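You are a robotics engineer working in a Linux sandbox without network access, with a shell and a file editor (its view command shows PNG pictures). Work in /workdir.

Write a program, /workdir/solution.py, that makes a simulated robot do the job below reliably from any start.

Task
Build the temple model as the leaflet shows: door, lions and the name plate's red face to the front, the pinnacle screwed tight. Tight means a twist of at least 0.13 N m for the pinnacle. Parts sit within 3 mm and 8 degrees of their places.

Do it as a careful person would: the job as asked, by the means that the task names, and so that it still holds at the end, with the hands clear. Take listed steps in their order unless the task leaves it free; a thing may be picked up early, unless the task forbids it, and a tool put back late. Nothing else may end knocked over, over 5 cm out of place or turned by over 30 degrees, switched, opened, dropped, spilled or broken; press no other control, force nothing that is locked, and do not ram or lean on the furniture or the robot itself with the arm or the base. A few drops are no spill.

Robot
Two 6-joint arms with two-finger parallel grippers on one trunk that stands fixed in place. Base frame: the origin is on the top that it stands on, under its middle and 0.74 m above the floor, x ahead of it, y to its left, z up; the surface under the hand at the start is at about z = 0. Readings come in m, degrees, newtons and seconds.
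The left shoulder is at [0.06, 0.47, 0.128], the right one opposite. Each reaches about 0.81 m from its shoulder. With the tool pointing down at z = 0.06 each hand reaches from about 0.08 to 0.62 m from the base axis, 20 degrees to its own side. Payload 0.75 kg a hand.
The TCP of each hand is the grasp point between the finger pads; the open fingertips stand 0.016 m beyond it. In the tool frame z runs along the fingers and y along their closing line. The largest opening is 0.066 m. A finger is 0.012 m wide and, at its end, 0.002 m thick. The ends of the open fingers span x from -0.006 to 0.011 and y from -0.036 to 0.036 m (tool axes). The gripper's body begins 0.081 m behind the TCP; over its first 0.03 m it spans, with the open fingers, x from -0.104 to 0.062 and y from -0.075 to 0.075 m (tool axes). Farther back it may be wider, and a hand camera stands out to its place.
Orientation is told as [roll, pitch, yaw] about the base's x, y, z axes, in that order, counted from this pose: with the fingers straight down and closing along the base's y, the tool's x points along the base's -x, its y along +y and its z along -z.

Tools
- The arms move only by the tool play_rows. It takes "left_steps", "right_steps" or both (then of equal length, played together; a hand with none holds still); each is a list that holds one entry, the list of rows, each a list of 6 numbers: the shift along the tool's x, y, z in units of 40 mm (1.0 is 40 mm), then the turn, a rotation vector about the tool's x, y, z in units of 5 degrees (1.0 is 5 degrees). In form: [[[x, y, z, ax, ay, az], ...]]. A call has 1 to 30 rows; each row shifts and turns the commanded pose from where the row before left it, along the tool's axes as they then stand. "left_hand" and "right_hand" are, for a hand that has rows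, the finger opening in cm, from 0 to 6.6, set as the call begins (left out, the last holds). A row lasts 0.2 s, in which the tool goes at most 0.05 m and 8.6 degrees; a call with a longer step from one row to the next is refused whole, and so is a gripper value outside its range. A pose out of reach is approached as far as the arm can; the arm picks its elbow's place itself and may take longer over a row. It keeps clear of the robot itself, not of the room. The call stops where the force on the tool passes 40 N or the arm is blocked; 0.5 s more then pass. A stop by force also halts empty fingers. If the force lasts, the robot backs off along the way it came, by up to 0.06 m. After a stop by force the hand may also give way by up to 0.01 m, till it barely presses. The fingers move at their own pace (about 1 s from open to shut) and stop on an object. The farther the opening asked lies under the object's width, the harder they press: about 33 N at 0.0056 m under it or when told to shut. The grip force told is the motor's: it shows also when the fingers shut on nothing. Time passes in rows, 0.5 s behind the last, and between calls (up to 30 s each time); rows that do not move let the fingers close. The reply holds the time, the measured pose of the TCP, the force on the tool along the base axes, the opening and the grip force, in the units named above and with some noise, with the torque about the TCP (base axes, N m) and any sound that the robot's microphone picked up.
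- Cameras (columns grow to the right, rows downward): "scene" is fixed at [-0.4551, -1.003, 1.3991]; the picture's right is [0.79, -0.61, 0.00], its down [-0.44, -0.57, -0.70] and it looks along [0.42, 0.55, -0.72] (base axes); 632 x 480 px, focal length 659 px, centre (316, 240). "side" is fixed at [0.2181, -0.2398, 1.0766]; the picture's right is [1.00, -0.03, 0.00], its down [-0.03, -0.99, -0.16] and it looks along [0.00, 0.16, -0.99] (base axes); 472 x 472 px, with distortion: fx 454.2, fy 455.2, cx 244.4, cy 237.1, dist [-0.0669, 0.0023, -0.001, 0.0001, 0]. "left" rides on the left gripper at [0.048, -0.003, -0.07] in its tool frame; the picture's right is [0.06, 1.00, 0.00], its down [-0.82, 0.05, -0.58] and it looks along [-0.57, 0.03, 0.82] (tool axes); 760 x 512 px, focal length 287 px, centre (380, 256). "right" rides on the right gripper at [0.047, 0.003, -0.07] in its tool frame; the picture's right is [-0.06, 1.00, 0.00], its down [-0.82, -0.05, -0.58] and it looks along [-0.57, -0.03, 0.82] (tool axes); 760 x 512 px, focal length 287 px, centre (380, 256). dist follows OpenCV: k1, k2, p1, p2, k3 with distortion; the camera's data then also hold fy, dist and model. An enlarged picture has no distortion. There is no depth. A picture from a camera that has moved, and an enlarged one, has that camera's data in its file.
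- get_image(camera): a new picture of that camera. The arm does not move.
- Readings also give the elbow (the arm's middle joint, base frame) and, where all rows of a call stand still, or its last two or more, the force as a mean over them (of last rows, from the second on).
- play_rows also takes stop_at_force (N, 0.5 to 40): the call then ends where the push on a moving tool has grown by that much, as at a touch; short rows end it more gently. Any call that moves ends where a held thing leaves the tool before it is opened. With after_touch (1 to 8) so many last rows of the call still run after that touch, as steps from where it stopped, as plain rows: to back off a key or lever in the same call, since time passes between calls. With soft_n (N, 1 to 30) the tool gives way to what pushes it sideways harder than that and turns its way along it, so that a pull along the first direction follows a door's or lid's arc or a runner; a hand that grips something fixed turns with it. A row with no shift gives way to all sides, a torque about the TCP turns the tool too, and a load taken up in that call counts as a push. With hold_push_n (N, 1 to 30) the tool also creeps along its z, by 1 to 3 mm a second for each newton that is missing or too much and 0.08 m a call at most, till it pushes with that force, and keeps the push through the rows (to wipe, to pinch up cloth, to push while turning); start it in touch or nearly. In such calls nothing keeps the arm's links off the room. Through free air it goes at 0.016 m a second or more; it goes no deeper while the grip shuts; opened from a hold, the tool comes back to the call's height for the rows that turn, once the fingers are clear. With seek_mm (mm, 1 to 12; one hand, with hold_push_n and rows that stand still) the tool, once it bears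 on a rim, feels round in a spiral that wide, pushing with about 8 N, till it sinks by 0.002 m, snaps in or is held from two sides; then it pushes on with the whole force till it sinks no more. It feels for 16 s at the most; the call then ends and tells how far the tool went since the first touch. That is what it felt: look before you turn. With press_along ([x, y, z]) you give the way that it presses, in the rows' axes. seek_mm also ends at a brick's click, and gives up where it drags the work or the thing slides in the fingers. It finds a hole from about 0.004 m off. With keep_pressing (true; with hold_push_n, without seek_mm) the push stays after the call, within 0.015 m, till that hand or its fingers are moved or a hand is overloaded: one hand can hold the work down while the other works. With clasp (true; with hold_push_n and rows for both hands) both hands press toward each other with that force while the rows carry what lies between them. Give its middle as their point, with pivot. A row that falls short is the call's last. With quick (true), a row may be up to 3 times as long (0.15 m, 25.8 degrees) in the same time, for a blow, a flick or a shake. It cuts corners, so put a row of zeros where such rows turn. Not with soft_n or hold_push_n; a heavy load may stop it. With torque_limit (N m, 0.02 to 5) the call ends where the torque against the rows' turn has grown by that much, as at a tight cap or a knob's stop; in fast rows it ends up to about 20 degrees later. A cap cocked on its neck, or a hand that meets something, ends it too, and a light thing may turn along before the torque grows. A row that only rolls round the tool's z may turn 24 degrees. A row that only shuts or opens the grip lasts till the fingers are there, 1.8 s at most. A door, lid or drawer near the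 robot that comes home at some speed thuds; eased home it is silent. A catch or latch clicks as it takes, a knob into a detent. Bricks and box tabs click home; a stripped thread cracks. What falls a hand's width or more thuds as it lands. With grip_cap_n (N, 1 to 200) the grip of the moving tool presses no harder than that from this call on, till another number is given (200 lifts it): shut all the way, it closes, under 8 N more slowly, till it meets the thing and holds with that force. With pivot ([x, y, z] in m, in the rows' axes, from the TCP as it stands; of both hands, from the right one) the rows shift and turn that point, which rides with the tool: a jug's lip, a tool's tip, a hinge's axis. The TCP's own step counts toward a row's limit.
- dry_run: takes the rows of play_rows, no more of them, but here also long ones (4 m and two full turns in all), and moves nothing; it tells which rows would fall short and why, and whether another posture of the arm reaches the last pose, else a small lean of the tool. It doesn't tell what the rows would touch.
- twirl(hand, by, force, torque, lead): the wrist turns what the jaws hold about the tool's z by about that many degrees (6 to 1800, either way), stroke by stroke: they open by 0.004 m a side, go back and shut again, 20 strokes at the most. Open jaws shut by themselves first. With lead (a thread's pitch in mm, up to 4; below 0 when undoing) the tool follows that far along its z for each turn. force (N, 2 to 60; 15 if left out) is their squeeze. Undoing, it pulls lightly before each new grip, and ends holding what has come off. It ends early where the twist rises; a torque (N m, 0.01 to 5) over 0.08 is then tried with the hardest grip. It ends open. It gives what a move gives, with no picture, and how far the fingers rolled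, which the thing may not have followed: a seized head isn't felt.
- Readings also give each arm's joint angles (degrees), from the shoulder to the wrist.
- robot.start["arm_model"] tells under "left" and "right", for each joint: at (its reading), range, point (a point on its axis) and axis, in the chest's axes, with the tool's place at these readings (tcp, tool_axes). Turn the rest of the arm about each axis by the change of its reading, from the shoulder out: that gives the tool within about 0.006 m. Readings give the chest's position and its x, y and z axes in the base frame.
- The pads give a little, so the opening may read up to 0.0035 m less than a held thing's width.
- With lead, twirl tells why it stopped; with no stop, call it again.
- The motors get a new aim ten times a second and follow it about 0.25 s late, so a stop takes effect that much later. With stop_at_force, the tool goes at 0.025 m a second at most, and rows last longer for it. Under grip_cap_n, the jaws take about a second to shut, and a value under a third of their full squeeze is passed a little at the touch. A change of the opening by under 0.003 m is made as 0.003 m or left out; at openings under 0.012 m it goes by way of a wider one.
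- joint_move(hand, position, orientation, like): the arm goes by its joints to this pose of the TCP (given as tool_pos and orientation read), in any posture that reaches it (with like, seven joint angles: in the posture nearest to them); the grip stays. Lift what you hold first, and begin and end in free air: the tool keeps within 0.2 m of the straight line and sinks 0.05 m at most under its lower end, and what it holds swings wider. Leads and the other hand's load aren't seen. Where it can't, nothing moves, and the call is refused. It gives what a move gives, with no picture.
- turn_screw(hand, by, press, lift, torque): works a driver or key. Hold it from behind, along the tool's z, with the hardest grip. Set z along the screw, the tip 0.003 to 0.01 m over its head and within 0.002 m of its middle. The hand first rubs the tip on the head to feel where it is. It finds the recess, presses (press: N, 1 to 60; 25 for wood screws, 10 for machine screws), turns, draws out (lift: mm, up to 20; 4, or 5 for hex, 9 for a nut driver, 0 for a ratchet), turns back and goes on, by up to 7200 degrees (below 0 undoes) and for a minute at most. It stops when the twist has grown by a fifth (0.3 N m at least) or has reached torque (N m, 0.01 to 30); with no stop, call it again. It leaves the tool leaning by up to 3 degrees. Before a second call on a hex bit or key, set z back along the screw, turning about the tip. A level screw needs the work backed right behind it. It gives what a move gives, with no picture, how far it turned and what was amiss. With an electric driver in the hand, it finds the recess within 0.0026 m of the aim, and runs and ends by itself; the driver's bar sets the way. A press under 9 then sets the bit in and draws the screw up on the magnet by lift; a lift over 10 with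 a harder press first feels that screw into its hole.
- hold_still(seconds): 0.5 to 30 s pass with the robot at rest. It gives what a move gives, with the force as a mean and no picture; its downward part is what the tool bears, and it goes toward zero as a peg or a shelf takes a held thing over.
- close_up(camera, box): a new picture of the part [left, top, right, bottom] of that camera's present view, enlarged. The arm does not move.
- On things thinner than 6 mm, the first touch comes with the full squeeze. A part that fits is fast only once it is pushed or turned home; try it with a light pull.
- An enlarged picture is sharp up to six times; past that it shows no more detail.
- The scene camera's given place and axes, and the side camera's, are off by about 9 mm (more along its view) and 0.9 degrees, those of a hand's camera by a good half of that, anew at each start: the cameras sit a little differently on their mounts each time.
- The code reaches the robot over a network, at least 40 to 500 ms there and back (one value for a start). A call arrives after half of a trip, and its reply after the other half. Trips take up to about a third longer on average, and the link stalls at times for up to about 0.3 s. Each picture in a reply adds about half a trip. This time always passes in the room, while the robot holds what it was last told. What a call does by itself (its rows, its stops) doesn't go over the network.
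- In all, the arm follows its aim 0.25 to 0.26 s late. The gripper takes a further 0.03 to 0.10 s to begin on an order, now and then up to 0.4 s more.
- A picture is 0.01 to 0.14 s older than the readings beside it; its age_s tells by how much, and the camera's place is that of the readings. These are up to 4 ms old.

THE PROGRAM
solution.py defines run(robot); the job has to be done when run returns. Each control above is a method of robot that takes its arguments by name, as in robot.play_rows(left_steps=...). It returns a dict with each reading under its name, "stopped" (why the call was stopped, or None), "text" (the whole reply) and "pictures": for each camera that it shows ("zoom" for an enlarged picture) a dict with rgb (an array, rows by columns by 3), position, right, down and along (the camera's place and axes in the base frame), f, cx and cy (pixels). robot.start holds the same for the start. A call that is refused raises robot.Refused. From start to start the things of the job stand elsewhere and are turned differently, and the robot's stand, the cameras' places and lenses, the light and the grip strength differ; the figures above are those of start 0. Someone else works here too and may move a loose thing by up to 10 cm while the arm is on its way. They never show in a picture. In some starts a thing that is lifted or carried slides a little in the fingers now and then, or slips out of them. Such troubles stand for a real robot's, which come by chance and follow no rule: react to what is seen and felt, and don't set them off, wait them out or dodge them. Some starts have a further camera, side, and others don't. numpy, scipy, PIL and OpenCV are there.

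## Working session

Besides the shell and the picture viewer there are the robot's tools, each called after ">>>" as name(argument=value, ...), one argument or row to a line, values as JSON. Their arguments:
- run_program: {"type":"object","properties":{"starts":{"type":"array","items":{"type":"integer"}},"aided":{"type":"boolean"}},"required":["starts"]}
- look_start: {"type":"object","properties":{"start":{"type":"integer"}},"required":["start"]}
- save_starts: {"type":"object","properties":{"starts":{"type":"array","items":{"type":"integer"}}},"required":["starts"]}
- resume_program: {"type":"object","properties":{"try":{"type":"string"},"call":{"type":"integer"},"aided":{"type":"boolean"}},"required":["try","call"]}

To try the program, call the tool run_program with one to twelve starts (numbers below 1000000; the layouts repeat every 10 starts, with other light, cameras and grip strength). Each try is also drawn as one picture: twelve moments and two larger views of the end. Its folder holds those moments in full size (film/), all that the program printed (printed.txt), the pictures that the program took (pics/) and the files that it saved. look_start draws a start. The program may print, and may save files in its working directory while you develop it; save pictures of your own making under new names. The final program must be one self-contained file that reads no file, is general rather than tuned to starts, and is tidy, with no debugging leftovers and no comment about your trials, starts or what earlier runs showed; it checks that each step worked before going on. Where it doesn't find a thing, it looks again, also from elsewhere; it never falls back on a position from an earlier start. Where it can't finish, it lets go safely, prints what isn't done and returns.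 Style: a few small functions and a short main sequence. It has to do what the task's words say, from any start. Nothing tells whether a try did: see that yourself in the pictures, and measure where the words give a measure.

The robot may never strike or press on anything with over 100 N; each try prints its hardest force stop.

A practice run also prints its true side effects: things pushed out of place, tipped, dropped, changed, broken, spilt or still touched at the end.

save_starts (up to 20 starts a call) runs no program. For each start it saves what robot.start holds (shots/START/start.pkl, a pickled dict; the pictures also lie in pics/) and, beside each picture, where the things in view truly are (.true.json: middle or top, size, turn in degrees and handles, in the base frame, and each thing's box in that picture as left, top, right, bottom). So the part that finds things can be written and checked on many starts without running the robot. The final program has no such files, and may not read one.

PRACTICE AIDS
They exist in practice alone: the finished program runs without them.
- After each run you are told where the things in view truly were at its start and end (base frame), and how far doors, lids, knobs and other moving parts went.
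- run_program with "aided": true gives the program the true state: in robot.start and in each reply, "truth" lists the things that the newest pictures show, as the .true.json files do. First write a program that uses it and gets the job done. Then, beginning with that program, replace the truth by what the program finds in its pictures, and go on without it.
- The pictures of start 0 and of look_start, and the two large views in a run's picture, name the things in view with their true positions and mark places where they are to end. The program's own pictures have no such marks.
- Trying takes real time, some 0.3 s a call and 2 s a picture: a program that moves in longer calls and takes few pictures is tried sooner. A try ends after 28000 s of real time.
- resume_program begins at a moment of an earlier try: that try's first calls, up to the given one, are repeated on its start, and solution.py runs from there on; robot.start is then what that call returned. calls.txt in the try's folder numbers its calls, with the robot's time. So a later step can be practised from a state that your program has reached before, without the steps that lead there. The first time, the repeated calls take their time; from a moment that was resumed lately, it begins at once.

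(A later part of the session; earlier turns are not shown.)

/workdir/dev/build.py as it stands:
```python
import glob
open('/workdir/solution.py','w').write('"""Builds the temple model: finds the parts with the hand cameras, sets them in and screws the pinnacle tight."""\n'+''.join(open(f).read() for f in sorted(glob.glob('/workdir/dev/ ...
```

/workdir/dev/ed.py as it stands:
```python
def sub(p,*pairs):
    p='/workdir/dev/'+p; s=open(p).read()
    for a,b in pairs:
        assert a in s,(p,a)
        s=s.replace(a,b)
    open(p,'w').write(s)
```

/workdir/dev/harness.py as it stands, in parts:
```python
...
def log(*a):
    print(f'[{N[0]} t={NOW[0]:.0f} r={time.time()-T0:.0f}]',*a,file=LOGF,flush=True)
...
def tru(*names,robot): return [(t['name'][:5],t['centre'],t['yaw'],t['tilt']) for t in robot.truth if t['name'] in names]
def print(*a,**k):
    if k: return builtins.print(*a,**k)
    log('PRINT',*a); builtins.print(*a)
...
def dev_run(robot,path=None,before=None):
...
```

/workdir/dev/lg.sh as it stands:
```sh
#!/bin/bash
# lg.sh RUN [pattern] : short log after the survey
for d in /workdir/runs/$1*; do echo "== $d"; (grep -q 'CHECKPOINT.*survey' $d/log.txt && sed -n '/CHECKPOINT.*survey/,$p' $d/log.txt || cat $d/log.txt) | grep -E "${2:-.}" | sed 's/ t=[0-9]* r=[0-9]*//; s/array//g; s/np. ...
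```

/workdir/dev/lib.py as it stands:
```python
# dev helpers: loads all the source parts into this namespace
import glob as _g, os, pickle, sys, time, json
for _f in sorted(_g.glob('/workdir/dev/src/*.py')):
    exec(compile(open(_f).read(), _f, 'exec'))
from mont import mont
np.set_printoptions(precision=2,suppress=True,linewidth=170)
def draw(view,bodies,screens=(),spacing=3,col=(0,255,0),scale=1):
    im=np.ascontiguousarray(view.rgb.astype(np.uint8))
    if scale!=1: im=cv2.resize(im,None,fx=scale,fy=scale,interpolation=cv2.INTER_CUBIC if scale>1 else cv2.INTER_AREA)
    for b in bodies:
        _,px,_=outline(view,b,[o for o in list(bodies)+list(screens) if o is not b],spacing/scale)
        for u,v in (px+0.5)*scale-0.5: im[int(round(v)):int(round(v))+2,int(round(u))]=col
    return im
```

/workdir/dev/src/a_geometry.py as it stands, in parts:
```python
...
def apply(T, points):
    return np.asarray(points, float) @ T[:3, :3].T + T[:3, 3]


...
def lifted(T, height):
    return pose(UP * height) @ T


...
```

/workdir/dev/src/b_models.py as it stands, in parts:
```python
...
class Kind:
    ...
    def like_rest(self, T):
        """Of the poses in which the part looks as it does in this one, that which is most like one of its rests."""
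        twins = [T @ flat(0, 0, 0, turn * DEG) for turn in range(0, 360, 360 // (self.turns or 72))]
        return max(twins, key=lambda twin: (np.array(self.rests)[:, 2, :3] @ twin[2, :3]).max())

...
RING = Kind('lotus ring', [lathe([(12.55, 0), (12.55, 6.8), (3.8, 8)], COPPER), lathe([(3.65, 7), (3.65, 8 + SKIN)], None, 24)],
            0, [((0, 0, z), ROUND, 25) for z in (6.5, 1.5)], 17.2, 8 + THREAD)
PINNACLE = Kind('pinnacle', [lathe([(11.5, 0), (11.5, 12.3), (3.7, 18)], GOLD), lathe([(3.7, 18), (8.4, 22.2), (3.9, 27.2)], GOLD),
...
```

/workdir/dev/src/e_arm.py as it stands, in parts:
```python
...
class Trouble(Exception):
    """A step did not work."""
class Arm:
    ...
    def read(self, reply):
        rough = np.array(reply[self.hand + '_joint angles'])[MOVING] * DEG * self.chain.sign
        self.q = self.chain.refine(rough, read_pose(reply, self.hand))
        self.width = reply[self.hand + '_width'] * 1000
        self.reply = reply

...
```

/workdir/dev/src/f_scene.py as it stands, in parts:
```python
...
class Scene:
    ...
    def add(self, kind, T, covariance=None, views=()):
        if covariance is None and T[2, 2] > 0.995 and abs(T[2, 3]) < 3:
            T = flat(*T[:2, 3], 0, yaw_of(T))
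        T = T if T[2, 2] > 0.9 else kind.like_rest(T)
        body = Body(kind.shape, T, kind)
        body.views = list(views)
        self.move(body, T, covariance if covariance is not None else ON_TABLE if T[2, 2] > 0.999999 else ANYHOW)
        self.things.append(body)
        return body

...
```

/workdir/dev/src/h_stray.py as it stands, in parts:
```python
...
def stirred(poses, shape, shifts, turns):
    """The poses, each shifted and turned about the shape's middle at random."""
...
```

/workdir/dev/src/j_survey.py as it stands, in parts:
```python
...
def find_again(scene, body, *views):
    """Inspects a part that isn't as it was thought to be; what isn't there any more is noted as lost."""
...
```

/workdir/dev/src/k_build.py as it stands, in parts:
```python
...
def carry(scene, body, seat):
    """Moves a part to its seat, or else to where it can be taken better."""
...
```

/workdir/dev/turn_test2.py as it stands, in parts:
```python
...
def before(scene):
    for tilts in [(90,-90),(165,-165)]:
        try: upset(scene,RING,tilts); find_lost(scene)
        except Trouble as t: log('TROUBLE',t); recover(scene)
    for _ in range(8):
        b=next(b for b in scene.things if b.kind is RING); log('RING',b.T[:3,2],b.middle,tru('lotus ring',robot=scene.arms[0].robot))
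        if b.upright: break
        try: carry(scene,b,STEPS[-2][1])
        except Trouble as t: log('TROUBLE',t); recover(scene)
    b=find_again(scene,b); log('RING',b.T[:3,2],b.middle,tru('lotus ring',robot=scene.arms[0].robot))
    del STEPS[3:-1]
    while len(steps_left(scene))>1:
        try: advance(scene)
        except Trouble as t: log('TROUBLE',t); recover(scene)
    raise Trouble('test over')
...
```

```bash
cd /workdir/dev; export OMP_NUM_THREADS=1 OPENBLAS_NUM_THREADS=1; python - <<'E'
from ed import sub
sub('src/f_scene.py',("""        T = T if T[2, 2] > 0.9 else kind.like_rest(T)
""","""        if T[2, 2] <= 0.9:
            T = kind.like_rest(lifted(T, max(0, -apply(T, kind.shape.points)[:, 2].min())))
"""))
sub('src/b_models.py',("for z in (6.5, 1.5)]","for z in (6.5, 0.8)]"))
s=open('turn_test2.py').read()
s=s[:s.index("    b=find_again(scene,b)")]+"""    b=find_again(scene,b); log('RING',b.T[:3,2],b.middle,tru('lotus ring',robot=scene.arms[0].robot))
    raise Trouble('test over')
def run(robot): dev_run(robot,None,before)
"""
s=s.replace("    for tilts in [(90,-90),(165,-165)]:","    b=next(b for b in scene.things if b.kind is RING); carry(scene,b,None)\n    for tilts in [(90,-90,80,-80),(165,-165)]:")
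open('turn_test3.py','w').write(s)
E
cp turn_test3.py ../solution.py
```

```text
(no output)
```

>>> run_program(
  starts=[216,212,218],
  aided=true,
)

```text
start 216: the program ran to its end; ended at 333 s after 183 calls; force stops 0; side effects: none; picture: runs/043_start216/film.png
truly, at the start (base frame, m): stair middle [0.244, 0.015, 0.025], turned -89.0 degrees; guardian lion middle [0.361, 0.045, 0.025], turned -78.0 degrees; guardian lion middle [0.133, 0.073, 0.025], turned -130.0 degrees; little stupa middle [0.525, 0.209, 0.025], turned 100.0 degrees; little stupa middle [0.484, -0.052, 0.025], turned -101.0 degrees; name plate middle [0.526, 0.046, 0.02], turned -88.0 degrees; ground storey middle [0.497, 0.141, 0.041], turned -26.0 degrees; large roof middle [0.247, -0.372, 0.015], turned 92.0 degrees; middle storey middle [0.309, 0.207, 0.03], turned 164.0 degrees; middle roof middle [0.407, -0.398, 0.013], turned -153.0 degrees; top storey middle [0.162, -0.099, 0.032], turned -120.0 degrees; small roof middle [0.294, -0.572, 0.013], turned -6.0 degrees; lotus ring middle [0.45, -0.513, 0.004], turned 35.0 degrees; pinnacle middle [0.205, -0.485, 0.02], turned -124.0 degrees; temple base middle [0.329, -0.15, 0.033], turned -90.0 degrees; leaflet middle [0.645, -0.228, 0.133], turned -91.0 degrees
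truly, at the end (base frame, m): stair middle [0.244, 0.015, 0.025], turned -89.0 degrees; guardian lion middle [0.361, 0.045, 0.025], turned -78.0 degrees; guardian lion middle [0.133, 0.073, 0.025], turned -130.0 degrees; little stupa middle [0.525, 0.209, 0.025], turned 100.0 degrees; little stupa middle [0.484, -0.052, 0.025], turned -101.0 degrees; name plate middle [0.526, 0.046, 0.02], turned -88.0 degrees; ground storey middle [0.497, 0.141, 0.041], turned -26.0 degrees; large roof middle [0.247, -0.372, 0.015], turned 92.0 degrees; middle storey middle [0.309, 0.207, 0.03], turned 164.0 degrees; middle roof middle [0.407, -0.398, 0.013], turned -153.0 degrees; top storey middle [0.162, -0.099, 0.032], turned -120.0 degrees; small roof middle [0.294, -0.572, 0.013], turned -6.0 degrees; lotus ring middle [0.368, -0.301, 0.004], turned 24.0 degrees; pinnacle middle [0.205, -0.485, 0.02], turned -124.0 degrees

start 212: the program ran to its end; ended at 389 s after 181 calls; force stops 0; side effects: none; picture: runs/043_start212/film.png
truly, at the start (base frame, m): stair middle [0.368, 0.041, 0.025], turned -83.0 degrees; guardian lion middle [0.171, 0.042, 0.025], turned -90.0 degrees; guardian lion middle [0.256, 0.142, 0.025], turned -122.0 degrees; little stupa middle [0.453, 0.117, 0.025], turned 179.0 degrees; little stupa middle [0.614, 0.089, 0.025], turned 4.0 degrees; name plate middle [0.519, 0.08, 0.02], turned -66.0 degrees; ground storey middle [0.061, -0.1, 0.041], turned -81.0 degrees; large roof middle [0.272, -0.354, 0.015], turned -88.0 degrees; middle storey middle [0.343, 0.196, 0.03], turned -107.0 degrees; middle roof middle [0.442, -0.325, 0.013], turned -91.0 degrees; top storey middle [0.061, 0.097, 0.032], turned -26.0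 degrees; small roof middle [0.441, -0.46, 0.013], turned -45.0 degrees; lotus ring middle [0.088, -0.212, 0.004], turned 40.0 degrees; pinnacle middle [0.332, -0.512, 0.008], turned 55.0 degrees; temple base middle [0.328, -0.15, 0.033], turned -90.0 degrees; slotted block middle [0.519, 0.08, 0.007], turned -66.0 degrees
truly, at the end (base frame, m): stair middle [0.368, 0.041, 0.025], turned -83.0 degrees; guardian lion middle [0.171, 0.042, 0.025], turned -90.0 degrees; guardian lion middle [0.256, 0.142, 0.025], turned -122.0 degrees; little stupa middle [0.453, 0.117, 0.025], turned 179.0 degrees; little stupa middle [0.614, 0.089, 0.025], turned 4.0 degrees; name plate middle [0.519, 0.08, 0.02], turned -66.0 degrees; ground storey middle [0.061, -0.1, 0.041], turned -81.0 degrees; large roof middle [0.272, -0.354, 0.015], turned -88.0 degrees; middle storey middle [0.343, 0.196, 0.03], turned -107.0 degrees; middle roof middle [0.442, -0.325, 0.013], turned -91.0 degrees; top storey middle [0.061, 0.097, 0.032], turned -26.0 degrees; small roof middle [0.441, -0.46, 0.013], turned -45.0 degrees; lotus ring middle [0.159, -0.175, 0.004], turned 9.0 degrees; pinnacle middle [0.332, -0.512, 0.008], turned 55.0 degrees

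start 218: the program ran to its end; ended at 366 s after 179 calls; force stops 0; side effects: none; picture: runs/043_start218/film.png
truly, at the start (base frame, m): stair middle [0.108, -0.09, 0.025], turned -71.0 degrees; guardian lion middle [0.186, 0.072, 0.025], turned -32.0 degrees; guardian lion middle [0.221, 0.186, 0.025], turned -140.0 degrees; little stupa middle [0.487, -0.101, 0.025], turned 125.0 degrees; little stupa middle [0.44, 0.13, 0.025], turned 36.0 degrees; name plate middle [0.405, 0.022, 0.02], turned -94.0 degrees; ground storey middle [0.325, 0.065, 0.041], turned -73.0 degrees; large roof middle [0.248, -0.341, 0.015], turned -87.0 degrees; middle storey middle [0.377, 0.163, 0.03], turned -128.0 degrees; middle roof middle [0.45, -0.34, 0.013], turned -95.0 degrees; top storey middle [0.142, -0.008, 0.032], turned -54.0 degrees; small roof middle [0.428, -0.5, 0.013], turned 22.0 degrees; lotus ring middle [0.2, -0.472, 0.004], turned -95.0 degrees; pinnacle middle [0.338, -0.487, 0.02], turned -67.0 degrees; timber offcut middle [0.66, 0.43, 0.018], turned -55.0 degrees; temple base middle [0.328, -0.15, 0.033], turned -90.0 degrees
truly, at the end (base frame, m): stair middle [0.108, -0.09, 0.025], turned -71.0 degrees; guardian lion middle [0.186, 0.072, 0.025], turned -32.0 degrees; guardian lion middle [0.221, 0.186, 0.025], turned -140.0 degrees; little stupa middle [0.487, -0.101, 0.025], turned 125.0 degrees; little stupa middle [0.44, 0.13, 0.025], turned 36.0 degrees; name plate middle [0.405, 0.022, 0.02], turned -94.0 degrees; ground storey middle [0.325, 0.065, 0.041], turned -73.0 degrees; large roof middle [0.248, -0.341, 0.015], turned -87.0 degrees; middle storey middle [0.377, 0.163, 0.03], turned -128.0 degrees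; middle roof middle [0.45, -0.34, 0.013], turned -95.0 degrees; top storey middle [0.142, -0.008, 0.032], turned -54.0 degrees; small roof middle [0.428, -0.5, 0.013], turned 22.0 degrees; lotus ring middle [0.363, -0.301, 0.004], turned 177.0 degrees; pinnacle middle [0.338, -0.487, 0.02], turned -67.0 degrees
```

```bash
cd /workdir/dev; ./lg.sh 043 "UPSET|TROUBLE|RING \[|PLAN (lion|lotus)|Error" 150 | sed 's/lean //; s/rock.*\] //; s/(.guard., //g' | cut -c1-130
```

```text
== /workdir/runs/043_start212
[103] PLAN lotus ring [ 86. -212. 0.] right 0 (0, ([ 155., -187., 0.])) False
[134] UPSET lotus ring [ 129. -190. 16.] 80.21776977727411
[156] NO UPSET lotus ring
[156] RING [-0.85 -0.53 0. ] [ 129.81 -203.64 12.56] [('lotus', [0.132, -0.204, 0.012], 122.0, 90)]
[156] PLAN lotus ring [ 133. -201. 13.] right 38 (34, ([ 156., -176., 4.])) False
[173] RING [0. 0. 1.] [ 155.76 -176.05 4.03] [('lotus', [0.159, -0.175, 0.004], 9.0, 0)]
[179] RING [0. 0. 1.] [ 157.55 -175.12 4.03] [('lotus', [0.159, -0.175, 0.004], 9.0, 0)]
== /workdir/runs/043_start216
[105] PLAN lotus ring [ 444. -516. 0.] right 0 (0, ([ 365., -305., 0.])) False
[136] UPSET lotus ring [ 362. -302. 17.] 80.26457438826203
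[158] NO UPSET lotus ring
[158] RING [ 0.79 -0.61 -0. ] [ 365.99 -308.67 12.54] [('lotus', [0.369, -0.306, 0.012], -127.0, 90)]
[158] PLAN lotus ring [ 363. -306. 13.] right 30 (42, ([ 364., -305., 4.])) False
[174] RING [0. 0. 1.] [ 366.09 -304.68 4.03] [('lotus', [0.368, -0.301, 0.004], 24.0, 0)]
[180] RING [0. 0. 1.] [ 364.28 -303.71 4.03] [('lotus', [0.368, -0.301, 0.004], 24.0, 0)]
== /workdir/runs/043_start218
[102] PLAN lotus ring [ 201. -473. 0.] right 25 (7, ([ 364., -305., 4.])) False
[130] UPSET lotus ring [ 366. -302. 15.] 79.75785754586973
[153] NO UPSET lotus ring
[153] RING [-0.49 -0.87 0.01] [ 363.12 -307.09 12.57] [('lotus', [0.361, -0.306, 0.012], -30.0, 90)]
[153] PLAN lotus ring [ 365. -304. 13.] right 38 (34, ([ 365., -304., 4.])) False
[170] RING [0. 0. 1.] [ 365.94 -304.2 4.03] [('lotus', [0.363, -0.301, 0.004], 177.0, 0)]
[176] RING [0. 0. 1.] [ 365.16 -302.46 4.03] [('lotus', [0.363, -0.301, 0.004], 177.0, 0)]
```

```bash
cd /workdir/dev && export OMP_NUM_THREADS=1 OPENBLAS_NUM_THREADS=1 && python build.py && wc ../solution.py && awk 'length>140' ../solution.py; python -m pyflakes ../solution.py 2>&1 | head; cat turn_test2.py
```

```text
  2355  15044 115514 ../solution.py
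            trials = np.concatenate([seeds[:, None], stirred(trials, shape, step, 1.3 * step / shape.reach).reshape(len(seeds), -1, 4, 4)], 1)
python3.13: No module named pyflakes
import sys
sys.path.insert(0,'/workdir/dev')
exec(open('/workdir/dev/lib.py').read()); exec(open('/workdir/dev/harness.py').read())
def upset(scene,kind,tilts):
    """test only: leaves a part tilted past its edge so that it falls over"""
    body=next(b for b in scene.things if b.kind is kind)
    goals=table_poses(scene,body,[swung(kind.shape.middle,t*DEG) for t in tilts])
    goals=[lifted(T,4-apply(T,kind.shape.points)[:,2].min()) for T in goals]
    here,there=Moves(scene,body,grasps_of(kind),[body.T]),Moves(scene,body,grasps_of(kind),goals)
    while True:
        total=here.cost[:,0]+there.cost.min(1); a,g=np.unravel_index(total.argmin(),total.shape)
        if np.isinf(total[a,g]): log('NO UPSET',kind.name); return False
        p=there.cost[a,:,g].argmin()
        if here.confirm(a,0,g) and there.confirm(a,p,g): break
    move=Move(scene.arms[a],np.eye(4),here.grasps[g],here.widths[g],goals[p],False); arm=move.arm
    if not pick_up(scene,body,move): return upset(scene,kind,tilts)
    go(scene,arm,arm.solve(holding(arm,lifted(move.goal,25)))); arm.follow(arm.line(holding(arm,move.goal)),7)
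    T,arm.load=held_pose(arm),None; withdraw(arm,kind,66); scene.lost.append((kind,T[:3,3])); log('UPSET',kind.name,T[:3,3].round(),np.arccos(T[2,2])/DEG)
    return True
def before(scene):
    for tilts in [(90,-90),(165,-165)]:
        try: upset(scene,RING,tilts); find_lost(scene)
        except Trouble as t: log('TROUBLE',t); recover(scene)
    for _ in range(8):
        b=next(b for b in scene.things if b.kind is RING); log('RING',b.T[:3,2],b.middle,tru('lotus ring',robot=scene.arms[0].robot))
        if b.upright: break
        try: carry(scene,b,STEPS[-2][1])
        except Trouble as t: log('TROUBLE',t); recover(scene)
    b=find_again(scene,b); log('RING',b.T[:3,2],b.middle,tru('lotus ring',robot=scene.arms[0].robot))
    del STEPS[3:-1]
    while len(steps_left(scene))>1:
        try: advance(scene)
        except Trouble as t: log('TROUBLE',t); recover(scene)
    raise Trouble('test over')
FLIP=[1,2]
_ff=find_front
def find_front(scene,body):
    r=_ff(scene,body)
    if r and FLIP and not body.placed and body.T[2,3]<3:
        k=FLIP.pop(); scene.move(body,body.T@QUARTERS[k],inv(body.prior)); log('REVERSED',body.kind.name,k)
    return r
def run(robot): dev_run(robot,None,before)
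```

```bash
cd /workdir/dev && sed -n 1,520p ../solution.py
```

```text
"""Builds the temple model: finds the parts with the hand cameras, sets them in and screws the pinnacle tight."""
import collections
import contextlib
import copy
import functools
import itertools

import cv2
import numpy as np
from scipy.linalg import block_diag
from scipy.spatial import ConvexHull
from scipy.spatial.transform import Rotation

# ---------------------------------------------------------------- poses (mm, radians)

DEG = np.pi / 180
UP = np.array([0.0, 0, 1])
RANDOM = np.random.default_rng(0)
inv, norm = np.linalg.inv, np.linalg.norm


def rot(vector):
    return cv2.Rodrigues(np.asarray(vector, float))[0]


def rotvec(R):
    return Rotation.from_matrix(R).as_rotvec()


def pose(p=(0, 0, 0), R=np.eye(3)):
    T = np.eye(4)
    T[:3, :3], T[:3, 3] = R, p
    return T


def flat(x, y, z=0.0, yaw=0.0):
    return pose((x, y, z), rot(UP * yaw))


def apply(T, points):
    return np.asarray(points, float) @ T[:3, :3].T + T[:3, 3]


def nudged(T, twist):
    """T shifted and turned about its own origin, along the room's axes."""
    return pose(T[:3, 3] + twist[:3], rot(twist[3:]) @ T[:3, :3])


def gap(A, B):
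    """The twist that takes B to A."""
    return np.r_[A[:3, 3] - B[:3, 3], rotvec(A[:3, :3] @ B[:3, :3].T)]


def lifted(T, height):
    return pose(UP * height) @ T


def swung(pivot, angle):
    """A turn about the y axis through a point."""
    return pose(pivot, rot((0, angle, 0))) @ pose(-pivot)


def yaw_of(T):
    return np.arctan2(T[1, 0] - T[0, 1], T[0, 0] + T[1, 1])


def unit(v):
    return v / (norm(v, axis=-1, keepdims=True) + 1e-12)


def spread(n):
    """n numbers in [0, 1), of which those under any bound are evenly spaced."""
    return (np.arange(n) * 0.6180339887) % 1


# ---------------------------------------------------------------- shapes made of convex solids

class Solid:
    """The convex hull of some points, with a colour and a radius on its edges."""

    def __init__(self, points, colour=None, radius=0.0):
        self.hull = ConvexHull(np.asarray(points, float))
        self.colour, self.radius = colour, radius
        self.points = self.hull.points[self.hull.vertices]
        self.planes = np.unique(self.hull.equations.round(5), axis=0)
        self.middle = self.points.mean(0)
        self.reach = norm(self.points - self.middle, axis=1).max()

    def depth(self, points):
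        """How far points lie inside (below 0: outside)."""
        return -(points @ self.planes[:, :3].T + self.planes[:, 3]).max(1)

    def entry(self, eye, rays):
        """How far along each unit ray from the eye the solid begins; infinite where the ray misses it."""
        near = (rays @ (self.middle - eye)) ** 2 > ((self.middle - eye) ** 2).sum() - self.reach ** 2
        slope = rays[near] @ self.planes[:, :3].T + 1e-12
        cut = -(self.planes[:, :3] @ eye + self.planes[:, 3] + 0.02) / slope
        enter, found = np.where(slope < 0, cut, 0).max(1, initial=0), np.full(len(rays), np.inf)
        found[near] = np.where(enter < np.where(slope > 0, cut, np.inf).min(1, initial=np.inf), enter, np.inf)
        return found

    def edge_samples(self):
        """Rows of: point, direction, the two face normals, length, radius."""
        hull, rows = self.hull, []
        for face, corner in itertools.product(range(len(hull.simplices)), range(3)):
            other = hull.neighbors[face, corner]
            n1, n2 = hull.equations[face, :3], hull.equations[other, :3]
            a, b = hull.points[np.delete(hull.simplices[face], corner)]
            length = norm(b - a)
            if other > face and n1 @ n2 < 0.9999 and length > 0.3:
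                n = int(length / 0.6) + 1
                along = a + np.outer((np.arange(n) + 0.5) / n, b - a)
                rest = np.r_[(b - a) / length, n1, n2, length / n, self.radius]
                rows.append(np.c_[along, np.tile(rest, (n, 1))])
        return np.vstack(rows)

    def face_samples(self, pitch):
        """Rows of: point, normal, area, colour."""
        corners = self.hull.points[self.hull.simplices]
        area = norm(np.cross(corners[:, 1] - corners[:, 0], corners[:, 2] - corners[:, 0]), axis=1) / 2
        n = int(area.sum() / pitch ** 2) + 1
        face = np.searchsorted(np.cumsum(area), (np.arange(n) + 0.5) / n * area.sum())
        u, v = np.sqrt((np.arange(n) * 0.7548776662) % 1), (np.arange(n) * 0.5698402910) % 1
        points = np.einsum('nk,nkd->nd', np.c_[1 - u, u * v, u * (1 - v)], corners[face])
        colour = -1 if self.colour is None else self.colour
        return np.c_[points, self.hull.equations[face, :3], np.full(n, area.sum() / n), np.full(n, colour)]


def box(x, y, z, colour=None, radius=0.0):
    """x, y, z are (from, to); a single number is a width about the axis."""
    x, y = [(-s / 2, s / 2) if np.isscalar(s) else s for s in (x, y)]
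    return Solid(list(itertools.product(x, y, z)), colour, radius)


def lathe(profile, colour=None, sides=32, at=(0, 0)):
    """A convex profile of (radius, height) turned about an upright axis."""
    turn = np.arange(sides) * 2 * np.pi / sides
    return Solid([(at[0] + r * np.cos(a), at[1] + r * np.sin(a), z) for r, z in profile for a in turn], colour)


def ball(middle, radii, colour):
    ring = [(np.cos(a), np.sin(a)) for a in np.linspace(-82, 82, 10) * DEG]
    return Solid(lathe(ring, sides=18).points * radii + middle, colour)


class Shape:
    """Solids, with points sampled on their edges and faces."""

    def __init__(self, solids):
        self.solids = solids
        self.points = np.vstack([s.points for s in solids])
        low, high = self.points.min(0), self.points.max(0)
        self.middle, self.size = (low + high) / 2, high - low
        self.reach = norm(self.points - self.middle, axis=1).max()

    def edges(self):
        rows = np.vstack([s.edge_samples() for s in self.solids])
        at, n1, n2 = rows[:, :3], 0.02 * rows[:, 6:9], 0.02 * rows[:, 9:12]
        abuts = np.maximum(self.depth(at + n1 - n2), self.depth(at + n2 - n1)) > 0.015
        seam = abuts & (self.depth(at + n1 + n2) < 0)
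        return rows[(self.depth(at) < 0.02) & ~seam]

    def faces(self):
        rows = np.vstack([s.face_samples(self.reach / 30) for s in self.solids])
        return rows[(self.depth(rows[:, :3] + 0.02 * rows[:, 3:6]) < 0) & (rows[:, 7] >= 0)]

    def cloud(self):
        """Points all over the surface, for telling how near the hand comes."""
        pitch = max(3.0, self.reach / 20)
        edges = self.edges[(self.edges[:, 6:9] * self.edges[:, 9:12]).sum(1) < 0.8]
        faces = np.vstack([s.face_samples(pitch) for s in self.solids])[:, :3]
        return np.vstack([edges[spread(len(edges)) < edges[:, 12] / pitch * 1.5, :3], faces[self.depth(faces) < 0.01]])

    def depth(self, points):
        return np.max([s.depth(points) for s in self.solids], axis=0)

    def hides(self, eye, points):
        rays = unit(points - eye)
        return np.min([solid.entry(eye, rays) for solid in self.solids], axis=0) < norm(points - eye, axis=1)


# ---------------------------------------------------------------- the kit (x points to the temple's back)

GOLD, RED, PALE, DARK, WOOD, COPPER = range(6)
SKIN = 0.06
PLATE_TOP, TERRACE_TOP, TOWER_X, POCKET_DEPTH, SLOT_DEPTH, THREAD = 17.2, 53.0, 36.7, 6.0, 8.2, 4.4
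BEARINGS = Rotation.from_euler('yz', np.c_[np.arccos(np.linspace(-0.995, 0.995, 200)), 2 * np.pi * spread(200)]).apply(UP)


class Kind:
    """A sort of part.

    It looks the same in so many turns (0: round). Each grip is a place for the pads, the angles of their closing line,
    and the part's width there; spare grips only serve to get it out of a corner. A part goes in by so much from the
    first touch; the next one comes to rest on its top."""

    def __init__(self, name, solids, turns=1, grips=(), goes_in=0.0, top=None, spare=()):
        self.name, self.shape, self.turns = name, Shape(solids), turns
        self.grips, self.spare, self.goes_in, self.top = grips, [*grips, *spare], goes_in, top

    def period(self, T):
        """After how many degrees about the upright the part looks the same again, posed like this."""
        return 360 // (self.turns or 360) if abs(T[2, 2]) > 0.99 else 360

    def like_rest(self, T):
        """Of the poses in which the part looks as it does in this one, that which is most like one of its rests."""
        twins = [T @ flat(0, 0, 0, turn * DEG) for turn in range(0, 360, 360 // (self.turns or 72))]
        return max(twins, key=lambda twin: (np.array(self.rests)[:, 2, :3] @ twin[2, :3]).max())

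    def hull(self):
        return Solid(self.shape.points)

    def tips(self):
        """A few of its outermost points."""
        return np.unique(self.hull.points[(BEARINGS[::8] @ self.hull.points.T).argmax(1)], axis=0)

    def rests(self):
        """The ways in which it can rest on the table, upright first."""
        faces, hull, rests = self.shape.faces, self.hull, [np.eye(4)]
        middle = np.average(faces[:, :3], 0, faces[:, 6])
        heights = -hull.planes[:, :3] @ middle - hull.planes[:, 3]
        for normal, height in sorted(zip(hull.planes[:, :3], heights), key=lambda face: face[1]):
            alike = [flat(0, 0, 0, 2 * np.pi * k / (self.turns or 36))[:3, :3] @ normal for k in range(self.turns or 36)]
            fresh = all((alike @ -T[2, :3]).max() < np.cos(12 * DEG) for T in rests)
            if fresh and height < max(1.4 * middle[2], 13) and hull.depth((middle + normal * height)[None])[0] > -0.03:
                normal = normal if self.turns else np.array([norm(normal[:2]), 0, normal[2]])
                R = Rotation.align_vectors([-UP], [normal])[0].as_matrix()
                rests.append(pose(UP * height - R @ middle, R))
        return rests


def mark(x, y, z, colour=None):
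    """The mouth of a hole, or a painted patch, on a level face."""
    return box(x, y, (z - 1, z + SKIN), colour)


def make_base():
    solids = [box(233, 216, (0, PLATE_TOP), DARK), box((25.7, 47.7), 22, (TERRACE_TOP, 64.2), WOOD, 0.8)]
    for half, low, high in ((67.45, PLATE_TOP, 29.1), (54.8, 29.1, 41)):
        solids += [box((TOWER_X - half, -5.7), y, (low, high), RED) for y in ((-half, -13.75), (13.75, half))]
        solids.append(box((-5.7, TOWER_X + half), 2 * half, (low, high), RED))
    solids.append(box((-5.7, 79.1), 84.7, (41, TERRACE_TOP), RED))
    solids += [mark((-76.2, -52.8), (y - 11.7, y + 11.7), PLATE_TOP) for y in (-83, -39, 39, 83)]
    solids += [mark((-102.65, -98.35), 81.6, PLATE_TOP), mark((-54.7, -30.75), 27.5, PLATE_TOP)]
    return Kind('base', solids)


def make_stair():
    side = [(-23.5, 0), (23.5, 0), (23.5, 49.3), (14.3, 49.3), (-23.5, 17.2)]
    solids = [Solid([(x, s * y, z) for x, z in side for y in (9.7, 13)], PALE, 0.5) for s in (-1, 1)]
    tops = np.r_[0, 11.3 + 6.2 * np.arange(6)]
    solids += [box((-23.5 + 7.85 * k, 23.5), 19.4, tops[k:k + 2], PALE) for k in range(6)]
    grips = [((10, 0, 39), (0, 180), 26), ((13, 0, 15), (0, 180), 26), ((0, 0, 10), (90, 270), 47)]
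    spare = [((x, 0, z), (0, 180), 26) for x, z in ((-13, 10), (0, 10), (0, 24))]
    return Kind('stair', solids, 1, grips, 41 - PLATE_TOP + POCKET_DEPTH, spare=spare)


def make_lion():
    solids = [box(22, 22, (0, 16.7), GOLD, 0.7), ball((3.9, 0, 22.7), (6.8, 7.8, 5.4), GOLD),
              ball((-1.3, 0, 31), (6.3, 6.8, 10), GOLD), ball((-0.7, 0, 41.8), (6.3, 8.7, 8.6), COPPER),
              ball((-6.1, 0, 42.9), (3.8, 5.5, 4.7), GOLD), ball((9, 0, 32.4), (1.8, 2, 7.5), COPPER)]
    solids += [lathe([(2.1, 16.7), (2.1, 30.5)], GOLD, 8, (-6.1, y)) for y in (-4.6, 4.6)]
    spare = [((0, 0, 5), SQUARE, 22), ((-1.5, 0, 42), ROUND, 16.5)]
    return Kind('lion', solids, 1, [((0, 0, 13.5), SQUARE, 22)], POCKET_DEPTH, spare=spare)


def make_stupa():
    solids = [box(22, 22, (0, 16), PALE, 0.7), lathe([(8.4, 16), (10.5, 22.4), (9.5, 25.6), (7.9, 28.9)], PALE, 24),
              lathe([(3, 28.9), (5.1, 34.8), (2.8, 37.7)], GOLD, 16), lathe([(3.8, 38.8), (2.4, 43), (0.5, 49.5)], GOLD, 16)]
    spare = [((0, 0, 5), SQUARE, 22), ((0, 0, 23), ROUND, 21), ((0, 0, 35), ROUND, 10.2)]
    return Kind('stupa', solids, 4, [((0, 0, 13.5), SQUARE, 22)], POCKET_DEPTH, spare=spare)


def make_plate():
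    solids = [box(2.8, 80, (0, 30), GOLD, 0.3), box((-1.4 - SKIN, 0), 75.2, (12, 27.8), RED)]
    return Kind('name plate', solids, 1, [((0, y, 21), (90, 270), 2.8) for y in (0, -20, 20, -30, 30)], SLOT_DEPTH)


def make_storey(name, width, height, tenon, tenon_top, extra=(), turns=4):
    solids = [box(width, width, (0, height), RED, 0.5), box(tenon, tenon, (height, tenon_top), WOOD, 0.8), *extra]
    spare = [((0, 0, height / 2), SQUARE, width), ((0, 0, tenon_top - 7), SQUARE, tenon)]
    return Kind(name, solids, turns, [((0, 0, height + 8), SQUARE, tenon)], 11.3, height, spare)


def make_roof(name, width, collar, hole, height, goes_in):
    slope = [(sx * a / 2, sy * a / 2, z) for a, z in ((width, 3.2), (collar, height - 9.6)) for sx in (-1, 1) for sy in (-1, 1)]
    solids = [box(width, width, (0, 3.2), RED), Solid(slope, GOLD), box(collar, collar, (height - 9.6, height), DARK),
              mark(hole, hole, height, DARK)]
    return Kind(name, solids, 4, [((0, 0, height - 2.5), SQUARE, collar)], goes_in, height)


SQUARE, ROUND = (0, 90, 180, 270), range(0, 360, 30)
BASE, STAIR, LION, STUPA, PLATE = make_base(), make_stair(), make_lion(), make_stupa(), make_plate()
GROUND = make_storey('ground storey', 54.2, 41.7, 17.9, 81.9, [box((-27.1 - SKIN, 0), 17, (0.5, 22), GOLD)], 1)
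MIDDLE = make_storey('middle storey', 42.2, 21.8, 13.8, 59)
TOP = make_storey('top storey', 32.1, 21.8, 10.8, 45.2, [lathe([(2.95, 45.2), (2.95, 62.7), (1.8, 63.9)], PALE, 24)])
LARGE_ROOF = make_roof('large roof', 125.1, 46.1, 18.3, 28.8, 40.2)
MIDDLE_ROOF = make_roof('middle roof', 99.1, 35.7, 14.3, 25.6, 37.2)
SMALL_ROOF = make_roof('small roof', 76.1, 24, 11.5, 24.9, 23.4)
RING = Kind('lotus ring', [lathe([(12.55, 0), (12.55, 6.8), (3.8, 8)], COPPER), lathe([(3.65, 7), (3.65, 8 + SKIN)], None, 24)],
            0, [((0, 0, z), ROUND, 25) for z in (6.5, 0.8)], 17.2, 8 + THREAD)
PINNACLE = Kind('pinnacle', [lathe([(11.5, 0), (11.5, 12.3), (3.7, 18)], GOLD), lathe([(3.7, 18), (8.4, 22.2), (3.9, 27.2)], GOLD),
                             lathe([(3.9, 27.2), (5.4, 31), (0.9, 40)], GOLD)],
                0, [((0, 0, 7), ROUND, 23)], 9.5 - THREAD, 40, [((0, 0, 22), ROUND, 16.8)])
BLOCK = Kind('slotted block', [box(x, 60, (0, 14), WOOD, 0.8) for x in ((-18, -2), (2, 18))], 2)
LEAFLET = Kind('leaflet', [Solid([(x, y, z) for x, z in ((-96.5, 0), (96.5, 0), (52, 265)) for y in (-210, 210)], PALE)])
ROOFS = [LARGE_ROOF, MIDDLE_ROOF, SMALL_ROOF]
TOWER = [GROUND, LARGE_ROOF, MIDDLE, MIDDLE_ROOF, TOP, SMALL_ROOF, RING, PINNACLE]
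SUNK = PLATE_TOP - POCKET_DEPTH
FRONT_ROW = [(STAIR, flat(-30.2, 0, SUNK)), (LION, flat(-64.5, 39, SUNK)), (LION, flat(-64.5, -39, SUNK)),
             (STUPA, flat(-64.5, 83, SUNK)), (STUPA, flat(-64.5, -83, SUNK)), (PLATE, flat(-100.5, 0, PLATE_TOP - SLOT_DEPTH))]
STEPS = FRONT_ROW + [(kind, flat(TOWER_X, 0, TERRACE_TOP + sum(below.top for below in TOWER[:k]))) for k, kind in enumerate(TOWER)]

# The turns by which a part may be mistaken; points on a marked front, their colour, and that of the other sides.
QUARTERS = [flat(0, 0, 0, angle * DEG) for angle in SQUARE]
FRONTS = {LION: QUARTERS, GROUND: QUARTERS,
          PLATE: [pose(UP * (15 - 15 * z), np.diag([x, x * z, z])) for z in (1, -1) for x in (1, -1)]}
MARKS = {GROUND: ([(-27.5, y, z) for y in (-4, 4) for z in (4, 7, 10, 29, 32)], GOLD, RED),
         PLATE: ([(-1.8, y, z) for y in (-28, -10, 10, 28) for z in (14.5, 25)], RED, GOLD)}
DISC, HOLE = Shape([lathe([(12.55, 0), (12.55, 6.8)], COPPER)]), Shape([lathe([(3.65, 0), (3.65, SKIN)], None, 24)])


# ---------------------------------------------------------------- the gripper (in the tool's frame)

PADS = np.array([3.0, 0, 11])
GRIPPER_BODY = Shape([box((-25, 25), 150, (-112, -80)), box((-60, 45), 90, (-235, -95)), box((-104, -55), 46, (-140, -93)),
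                      box((25, 70), 36, (-105, -62))])


def finger_solids(width, sections):
    """Both fingers, from sections of (z, x from, x to, inner y, outer y)."""
    return [Solid([(x, side * (width / 2 + y), z) for z, x0, x1, y0, y1 in pair for x in (x0, x1) for y in (y0, y1)])
            for side in (-1, 1) for pair in zip(sections, sections[1:])]


@functools.lru_cache(None)
def fingers(width):
    return Shape(finger_solids(width, [(16, -3, 9.5, 0, 2), (-14, -13.5, 14, 3, 20), (-41, -28, 28, 4, 28), (-80, -28, 25, 4, 36)]))


def fingertips(width):
    shape = Shape(finger_solids(width, [(16, -1.4, 8.6, 0, 1.6), (-14, -12.6, 13.1, 3.25, 19.5)]))
    shape.edges = shape.edges[shape.edges[:, 2] > -6]
    return shape


# ---------------------------------------------------------------- fitting shapes to pictures

def camera_pose(data):
    u, _, v = np.linalg.svd(np.c_[data['right'], data['down'], data['along']])
    return pose(np.array(data['position']) * 1000, u @ v)


def carried(frame, lever):
    """Takes a twist in a frame's axes to one in the room's axes, at a point this far from the frame's origin."""
    return np.block([[frame, np.cross(frame.T, lever).T], [0 * frame, frame]])


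def doubt(shifts, turns, frame=np.eye(3), lever=(0, 0, 0)):
    """The covariance of a pose that may shift (mm) and turn (degrees) in a frame."""
    A = carried(frame, lever)
    return A @ np.diag(np.r_[np.ones(3) * shifts, np.ones(3) * turns * DEG] ** 2) @ A.T


class Body:
    """A shape at a pose in the room. A part that is built in has a seat, which is its pose in the base's frame."""

    def __init__(self, shape, T, kind=None):
        self.shape, self.T, self.kind, self.seat = shape, T, kind, None

    @property
    def placed(self):
        return self.seat is not None

    @property
    def middle(self):
        return apply(self.T, self.shape.middle)

    @property
    def points(self):
        return apply(self.T, self.shape.points)

    @property
    def upright(self):
        return self.T[2, 2] > 0.9

    @property
    def lies_flat(self):
        return self.kind is PLATE and abs(self.T[2, 0]) > 0.55


class View:
    """A hand camera's picture, with the arm's angles and the shapes that rode before the lens."""

    def __init__(self, data, arm, q):
        self.rgb = np.asarray(data['rgb'], np.uint8)
        self.f, self.centre = data['f'], np.array([data['cx'], data['cy']]) - 0.5
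        self.size = np.array(self.rgb.shape[1::-1])
        self.arm, self.q, self.riders = arm, q, arm.riders()
        self.refresh()

    def refresh(self):
        """Takes up the arm's latest calibration."""
        self.T, tool = self.arm.camera(self.q), self.arm.tool(self.q)
        self.blind = [Body(shape, tool @ T) for shape, T in self.riders]

    def local(self, points):
        return (points - self.T[:3, 3]) @ self.T[:3, :3]

    def project(self, points):
        local = self.local(points)
        return local[..., :2] / np.maximum(local[..., 2:], 1) * self.f + self.centre

    def scale(self, point):
        """Pixels for each millimetre there."""
        local = self.local(point)
        return self.f / np.sqrt(norm(local) * max(local[2], 20))

    def sees(self, points, screens):
        pixels = self.project(points)
        seen = ((pixels > 3) & (pixels < self.size - 4)).all(-1) & (self.local(points)[:, 2] > 10)
        seen[seen] = ~hidden(self.T[:3, 3], points[seen], screens)
        return seen


def hidden(eye, points, screens):
    found = np.zeros(len(points), bool)
    ray = unit(points - eye)
    for body in screens:
        near = ~found & (norm(np.cross(ray, body.middle - eye), axis=1) < body.shape.reach)
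        if near.any():
            back = inv(body.T)
            found[near] = body.shape.hides(apply(back, eye), apply(back, points[near]))
    return found


def visible_edges(shape, eye, pitch):
    """Points and directions on the edges that show from the eye, in the shape's frame."""
    rows = shape.edges
    sight = unit(eye - rows[:, :3])
    face1, face2 = (sight * rows[:, 6:9]).sum(1), (sight * rows[:, 9:12]).sum(1)
    crease = ((rows[:, 6:9] * rows[:, 9:12]).sum(1) < 0.8) & (np.minimum(face1, face2) > 0.08)
    rim = face1 * face2 < 0
    length = rows[:, 12] * np.sqrt(1.001 - (sight * rows[:, 3:6]).sum(1) ** 2)
    keep = (crease | rim) & (spread(len(rows)) < length / pitch)
    keep[keep] = ~shape.hides(eye, rows[keep, :3])
    rows, sight, rim = rows[keep], sight[keep], rim[keep]
    both = rows[:, 6:9] + rows[:, 9:12]
    outward = np.cross(sight, rows[:, 3:6])
    outward = unit(np.where(rim[:, None], outward * np.sign((outward * both).sum(1))[:, None], both))
    return rows[:, :3] + rows[:, 13:14] * (outward - both), rows[:, 3:6]


def outline(view, body, screens, spacing):
    """The body's visible edges: places in the room, pixels, and normals in the picture."""
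    eye = apply(inv(body.T), view.T[:3, 3])
    points, along = visible_edges(body.shape, eye, spacing / view.scale(body.middle))
    points, along = apply(body.T, points), along @ body.T[:3, :3].T
    seen = view.sees(points, [b for b in [*view.blind, *screens] if b is not body])
    pixels = view.project(points[seen])
    return points[seen], pixels, unit(view.project(points[seen] + 0.1 * along[seen]) - pixels)[:, ::-1] * (1, -1)


def edge_offsets(view, pixels, normals, reach):
    """How far along each normal the picture's edge lies (pixels), and how clear it is (0 to 1)."""
    step = max(0.7, reach / 10)
    count = int(reach / step) + 2
    offsets = np.arange(-count, count + 1) * step
    line = pixels[:, None] + normals[:, None] * offsets[:, None]
    aside = normals[:, None, ::-1] * (1, -1)
    profile = np.mean([cv2.remap(view.rgb, (line + k * aside).astype(np.float32), None, cv2.INTER_LINEAR,
                                 borderMode=cv2.BORDER_REPLICATE) for k in (-3, -1.5, 0, 1.5, 3)], axis=0, dtype=np.float32)
    slope = norm(profile[:, 2:] - profile[:, :-2], axis=2) / (profile[:, 1:-1].mean(2) + 60)
    before, here, after = slope[:, :-2], slope[:, 1:-1], slope[:, 2:]
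    peak = (here >= before) & (here > after)
    clear = here ** 2 / (here ** 2 + 0.09 ** 2)
    merit = peak * clear * here ** 0.3 * np.exp(-(offsets[2:-2] / reach) ** 2 * 1.5)
    best = np.arange(len(pixels)), merit.argmax(1)
    fine = (after - before)[best] / (4 * here - 2 * before - 2 * after + 1e-9)[best]
    return offsets[2:-2][best[1]] + np.clip(fine, -0.5, 0.5) * step, (peak * clear)[best]


def edge_terms(view, body, screens, reach_mm):
    """Normal equations for the body's twist from one view, and for each edge point whether it was found."""
    scale = view.scale(body.middle)
    points, pixels, normals = outline(view, body, screens, np.clip(body.shape.reach * scale / 40, 3, 7))
    if len(points) < 5:
        return np.zeros((6, 6)), np.zeros(6), np.zeros(0)
    reach = max(2.0, reach_mm * scale)
    offsets, clear = edge_offsets(view, pixels, normals, reach)
    local = view.local(points)
    pull = np.c_[normals, -(normals * local[:, :2]).sum(1) / local[:, 2]] * (view.f / local[:, 2:]) @ view.T[:3, :3].T
    J = np.c_[pull, np.cross(points - body.T[:3, 3], pull)]
    weight = clear / (1 + (offsets / (0.3 * reach)) ** 2) ** 2 / np.hypot(0.8, 0.2 * scale) ** 2 * min(1, 45 / len(points))
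    return J.T @ (J * weight[:, None]), J.T @ (offsets * weight), clear * (np.abs(offsets) < max(1.0, 0.3 * scale))


def fit(views, body, screens, covariance, reach=2.5):
    """Moves the body till its edges lie on the pictures' edges; returns the share of them that were found."""
    first, prior = body.T, inv(covariance)
    for distance in np.geomspace(reach, 0.55, 5 + int(1.5 * reach)):
        H, g, found = zip(*[edge_terms(view, body, screens, distance) for view in views])
        H, g, found = sum(H), sum(g), np.concatenate(found)
        body.T = nudged(body.T, 1.25 * np.linalg.solve(H + prior, g + prior @ gap(first, body.T)))
    return found.sum() / (len(found) + 8)


def refit(views, body, screens, covariance, tries, good=0.62):
    """Fits, and again from poses round the best so far, till one matches well."""
    best = fit(views, body, screens, covariance)
    for twist in RANDOM.multivariate_normal(np.zeros(6), covariance / 2, tries):
        if best > good:
            break
        trial = Body(body.shape, nudged(body.T, twist))
```

```bash
cd /workdir/dev && grep -n "trials = np.concatenate" -B8 -A8 src/*.py
```

```text
src/h_stray.py-109-            return 2 * edges + 0.5 * colours + 2 * np.minimum(0, colours - 0.2)
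src/h_stray.py-110-
src/h_stray.py-111-        score = rate(poses)
src/h_stray.py-112-        for count in 1024 >> 3 * level + np.arange(3):
src/h_stray.py-113-            seeds = poses[score.argsort()[::-1][:count]]
src/h_stray.py-114-            trials = np.repeat(seeds, 8192 // count // (level + 1), axis=0)
src/h_stray.py-115-            step = slack * RANDOM.uniform(0.2, 1.2, (len(trials), 1))
src/h_stray.py-116-            trials = trials @ np.array(flips)[RANDOM.integers(8, size=len(trials)) * (RANDOM.random(len(trials)) < 0.25)]
src/h_stray.py:117:            trials = np.concatenate([seeds[:, None], stirred(trials, shape, step, 1.3 * step / shape.reach).reshape(len(seeds), -1, 4, 4)], 1)
src/h_stray.py-118-            scores = (rate(trials.reshape(-1, 4, 4)) - 0.3 * sunk(kind, trials.reshape(-1, 4, 4), known)).reshape(len(seeds), -1)
src/h_stray.py-119-            poses, score = trials[np.arange(len(seeds)), scores.argmax(1)], scores.max(1)
src/h_stray.py-120-    return score.max(), poses[score.argmax()]
```

```bash
cd /workdir/dev && export OMP_NUM_THREADS=1 OPENBLAS_NUM_THREADS=1 && python - <<'E'
p='src/h_stray.py'
s=open(p).read()
a="            trials = np.concatenate([seeds[:, None], stirred(trials, shape, step, 1.3 * step / shape.reach).reshape(len(seeds), -1, 4, 4)], 1)\n"
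b="            trials = stirred(trials, shape, step, 1.3 * step / shape.reach)\n            trials = np.concatenate([seeds[:, None], trials.reshape(len(seeds), -1, 4, 4)], 1)\n"
assert a in s
open(p,'w').write(s.replace(a,b))
E
python build.py && awk 'length>140' ../solution.py; python -c "
import ast,sys,collections
src=open('/workdir/solution.py').read(); t=ast.parse(src)
names=collections.Counter()
for n in ast.walk(t):
    if isinstance(n,ast.Name) and isinstance(n.ctx,ast.Load): names[n.id]+=1
    if isinstance(n,ast.Attribute): names[n.attr]+=1
for n in ast.walk(t):
    if isinstance(n,(ast.FunctionDef,ast.ClassDef)) and not names[n.name] and not n.name.startswith('__'): print('unused',n.name)
for n in t.body:
    if isinstance(n,ast.Assign):
        for x in ast.walk(n):
            if isinstance(x,ast.Name) and isinstance(x.ctx,ast.Store) and not names[x.id]: print('unused',x.id)
"; grep -n "open(\|print(" ../solution.py; cp ../solution.py old/solution_044.py; cp -r src old/src_044
```

```text
unused run
2141:        print('the %s faces the wrong way' % body.kind.name)
2229:            print(trouble)
2325:            print(trouble)
2343:            print(trouble)
2352:        print('The temple is built.')
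2355:        print('Stopped: %s. Not done: %s.' % (trouble, ', '.join(left)))
```

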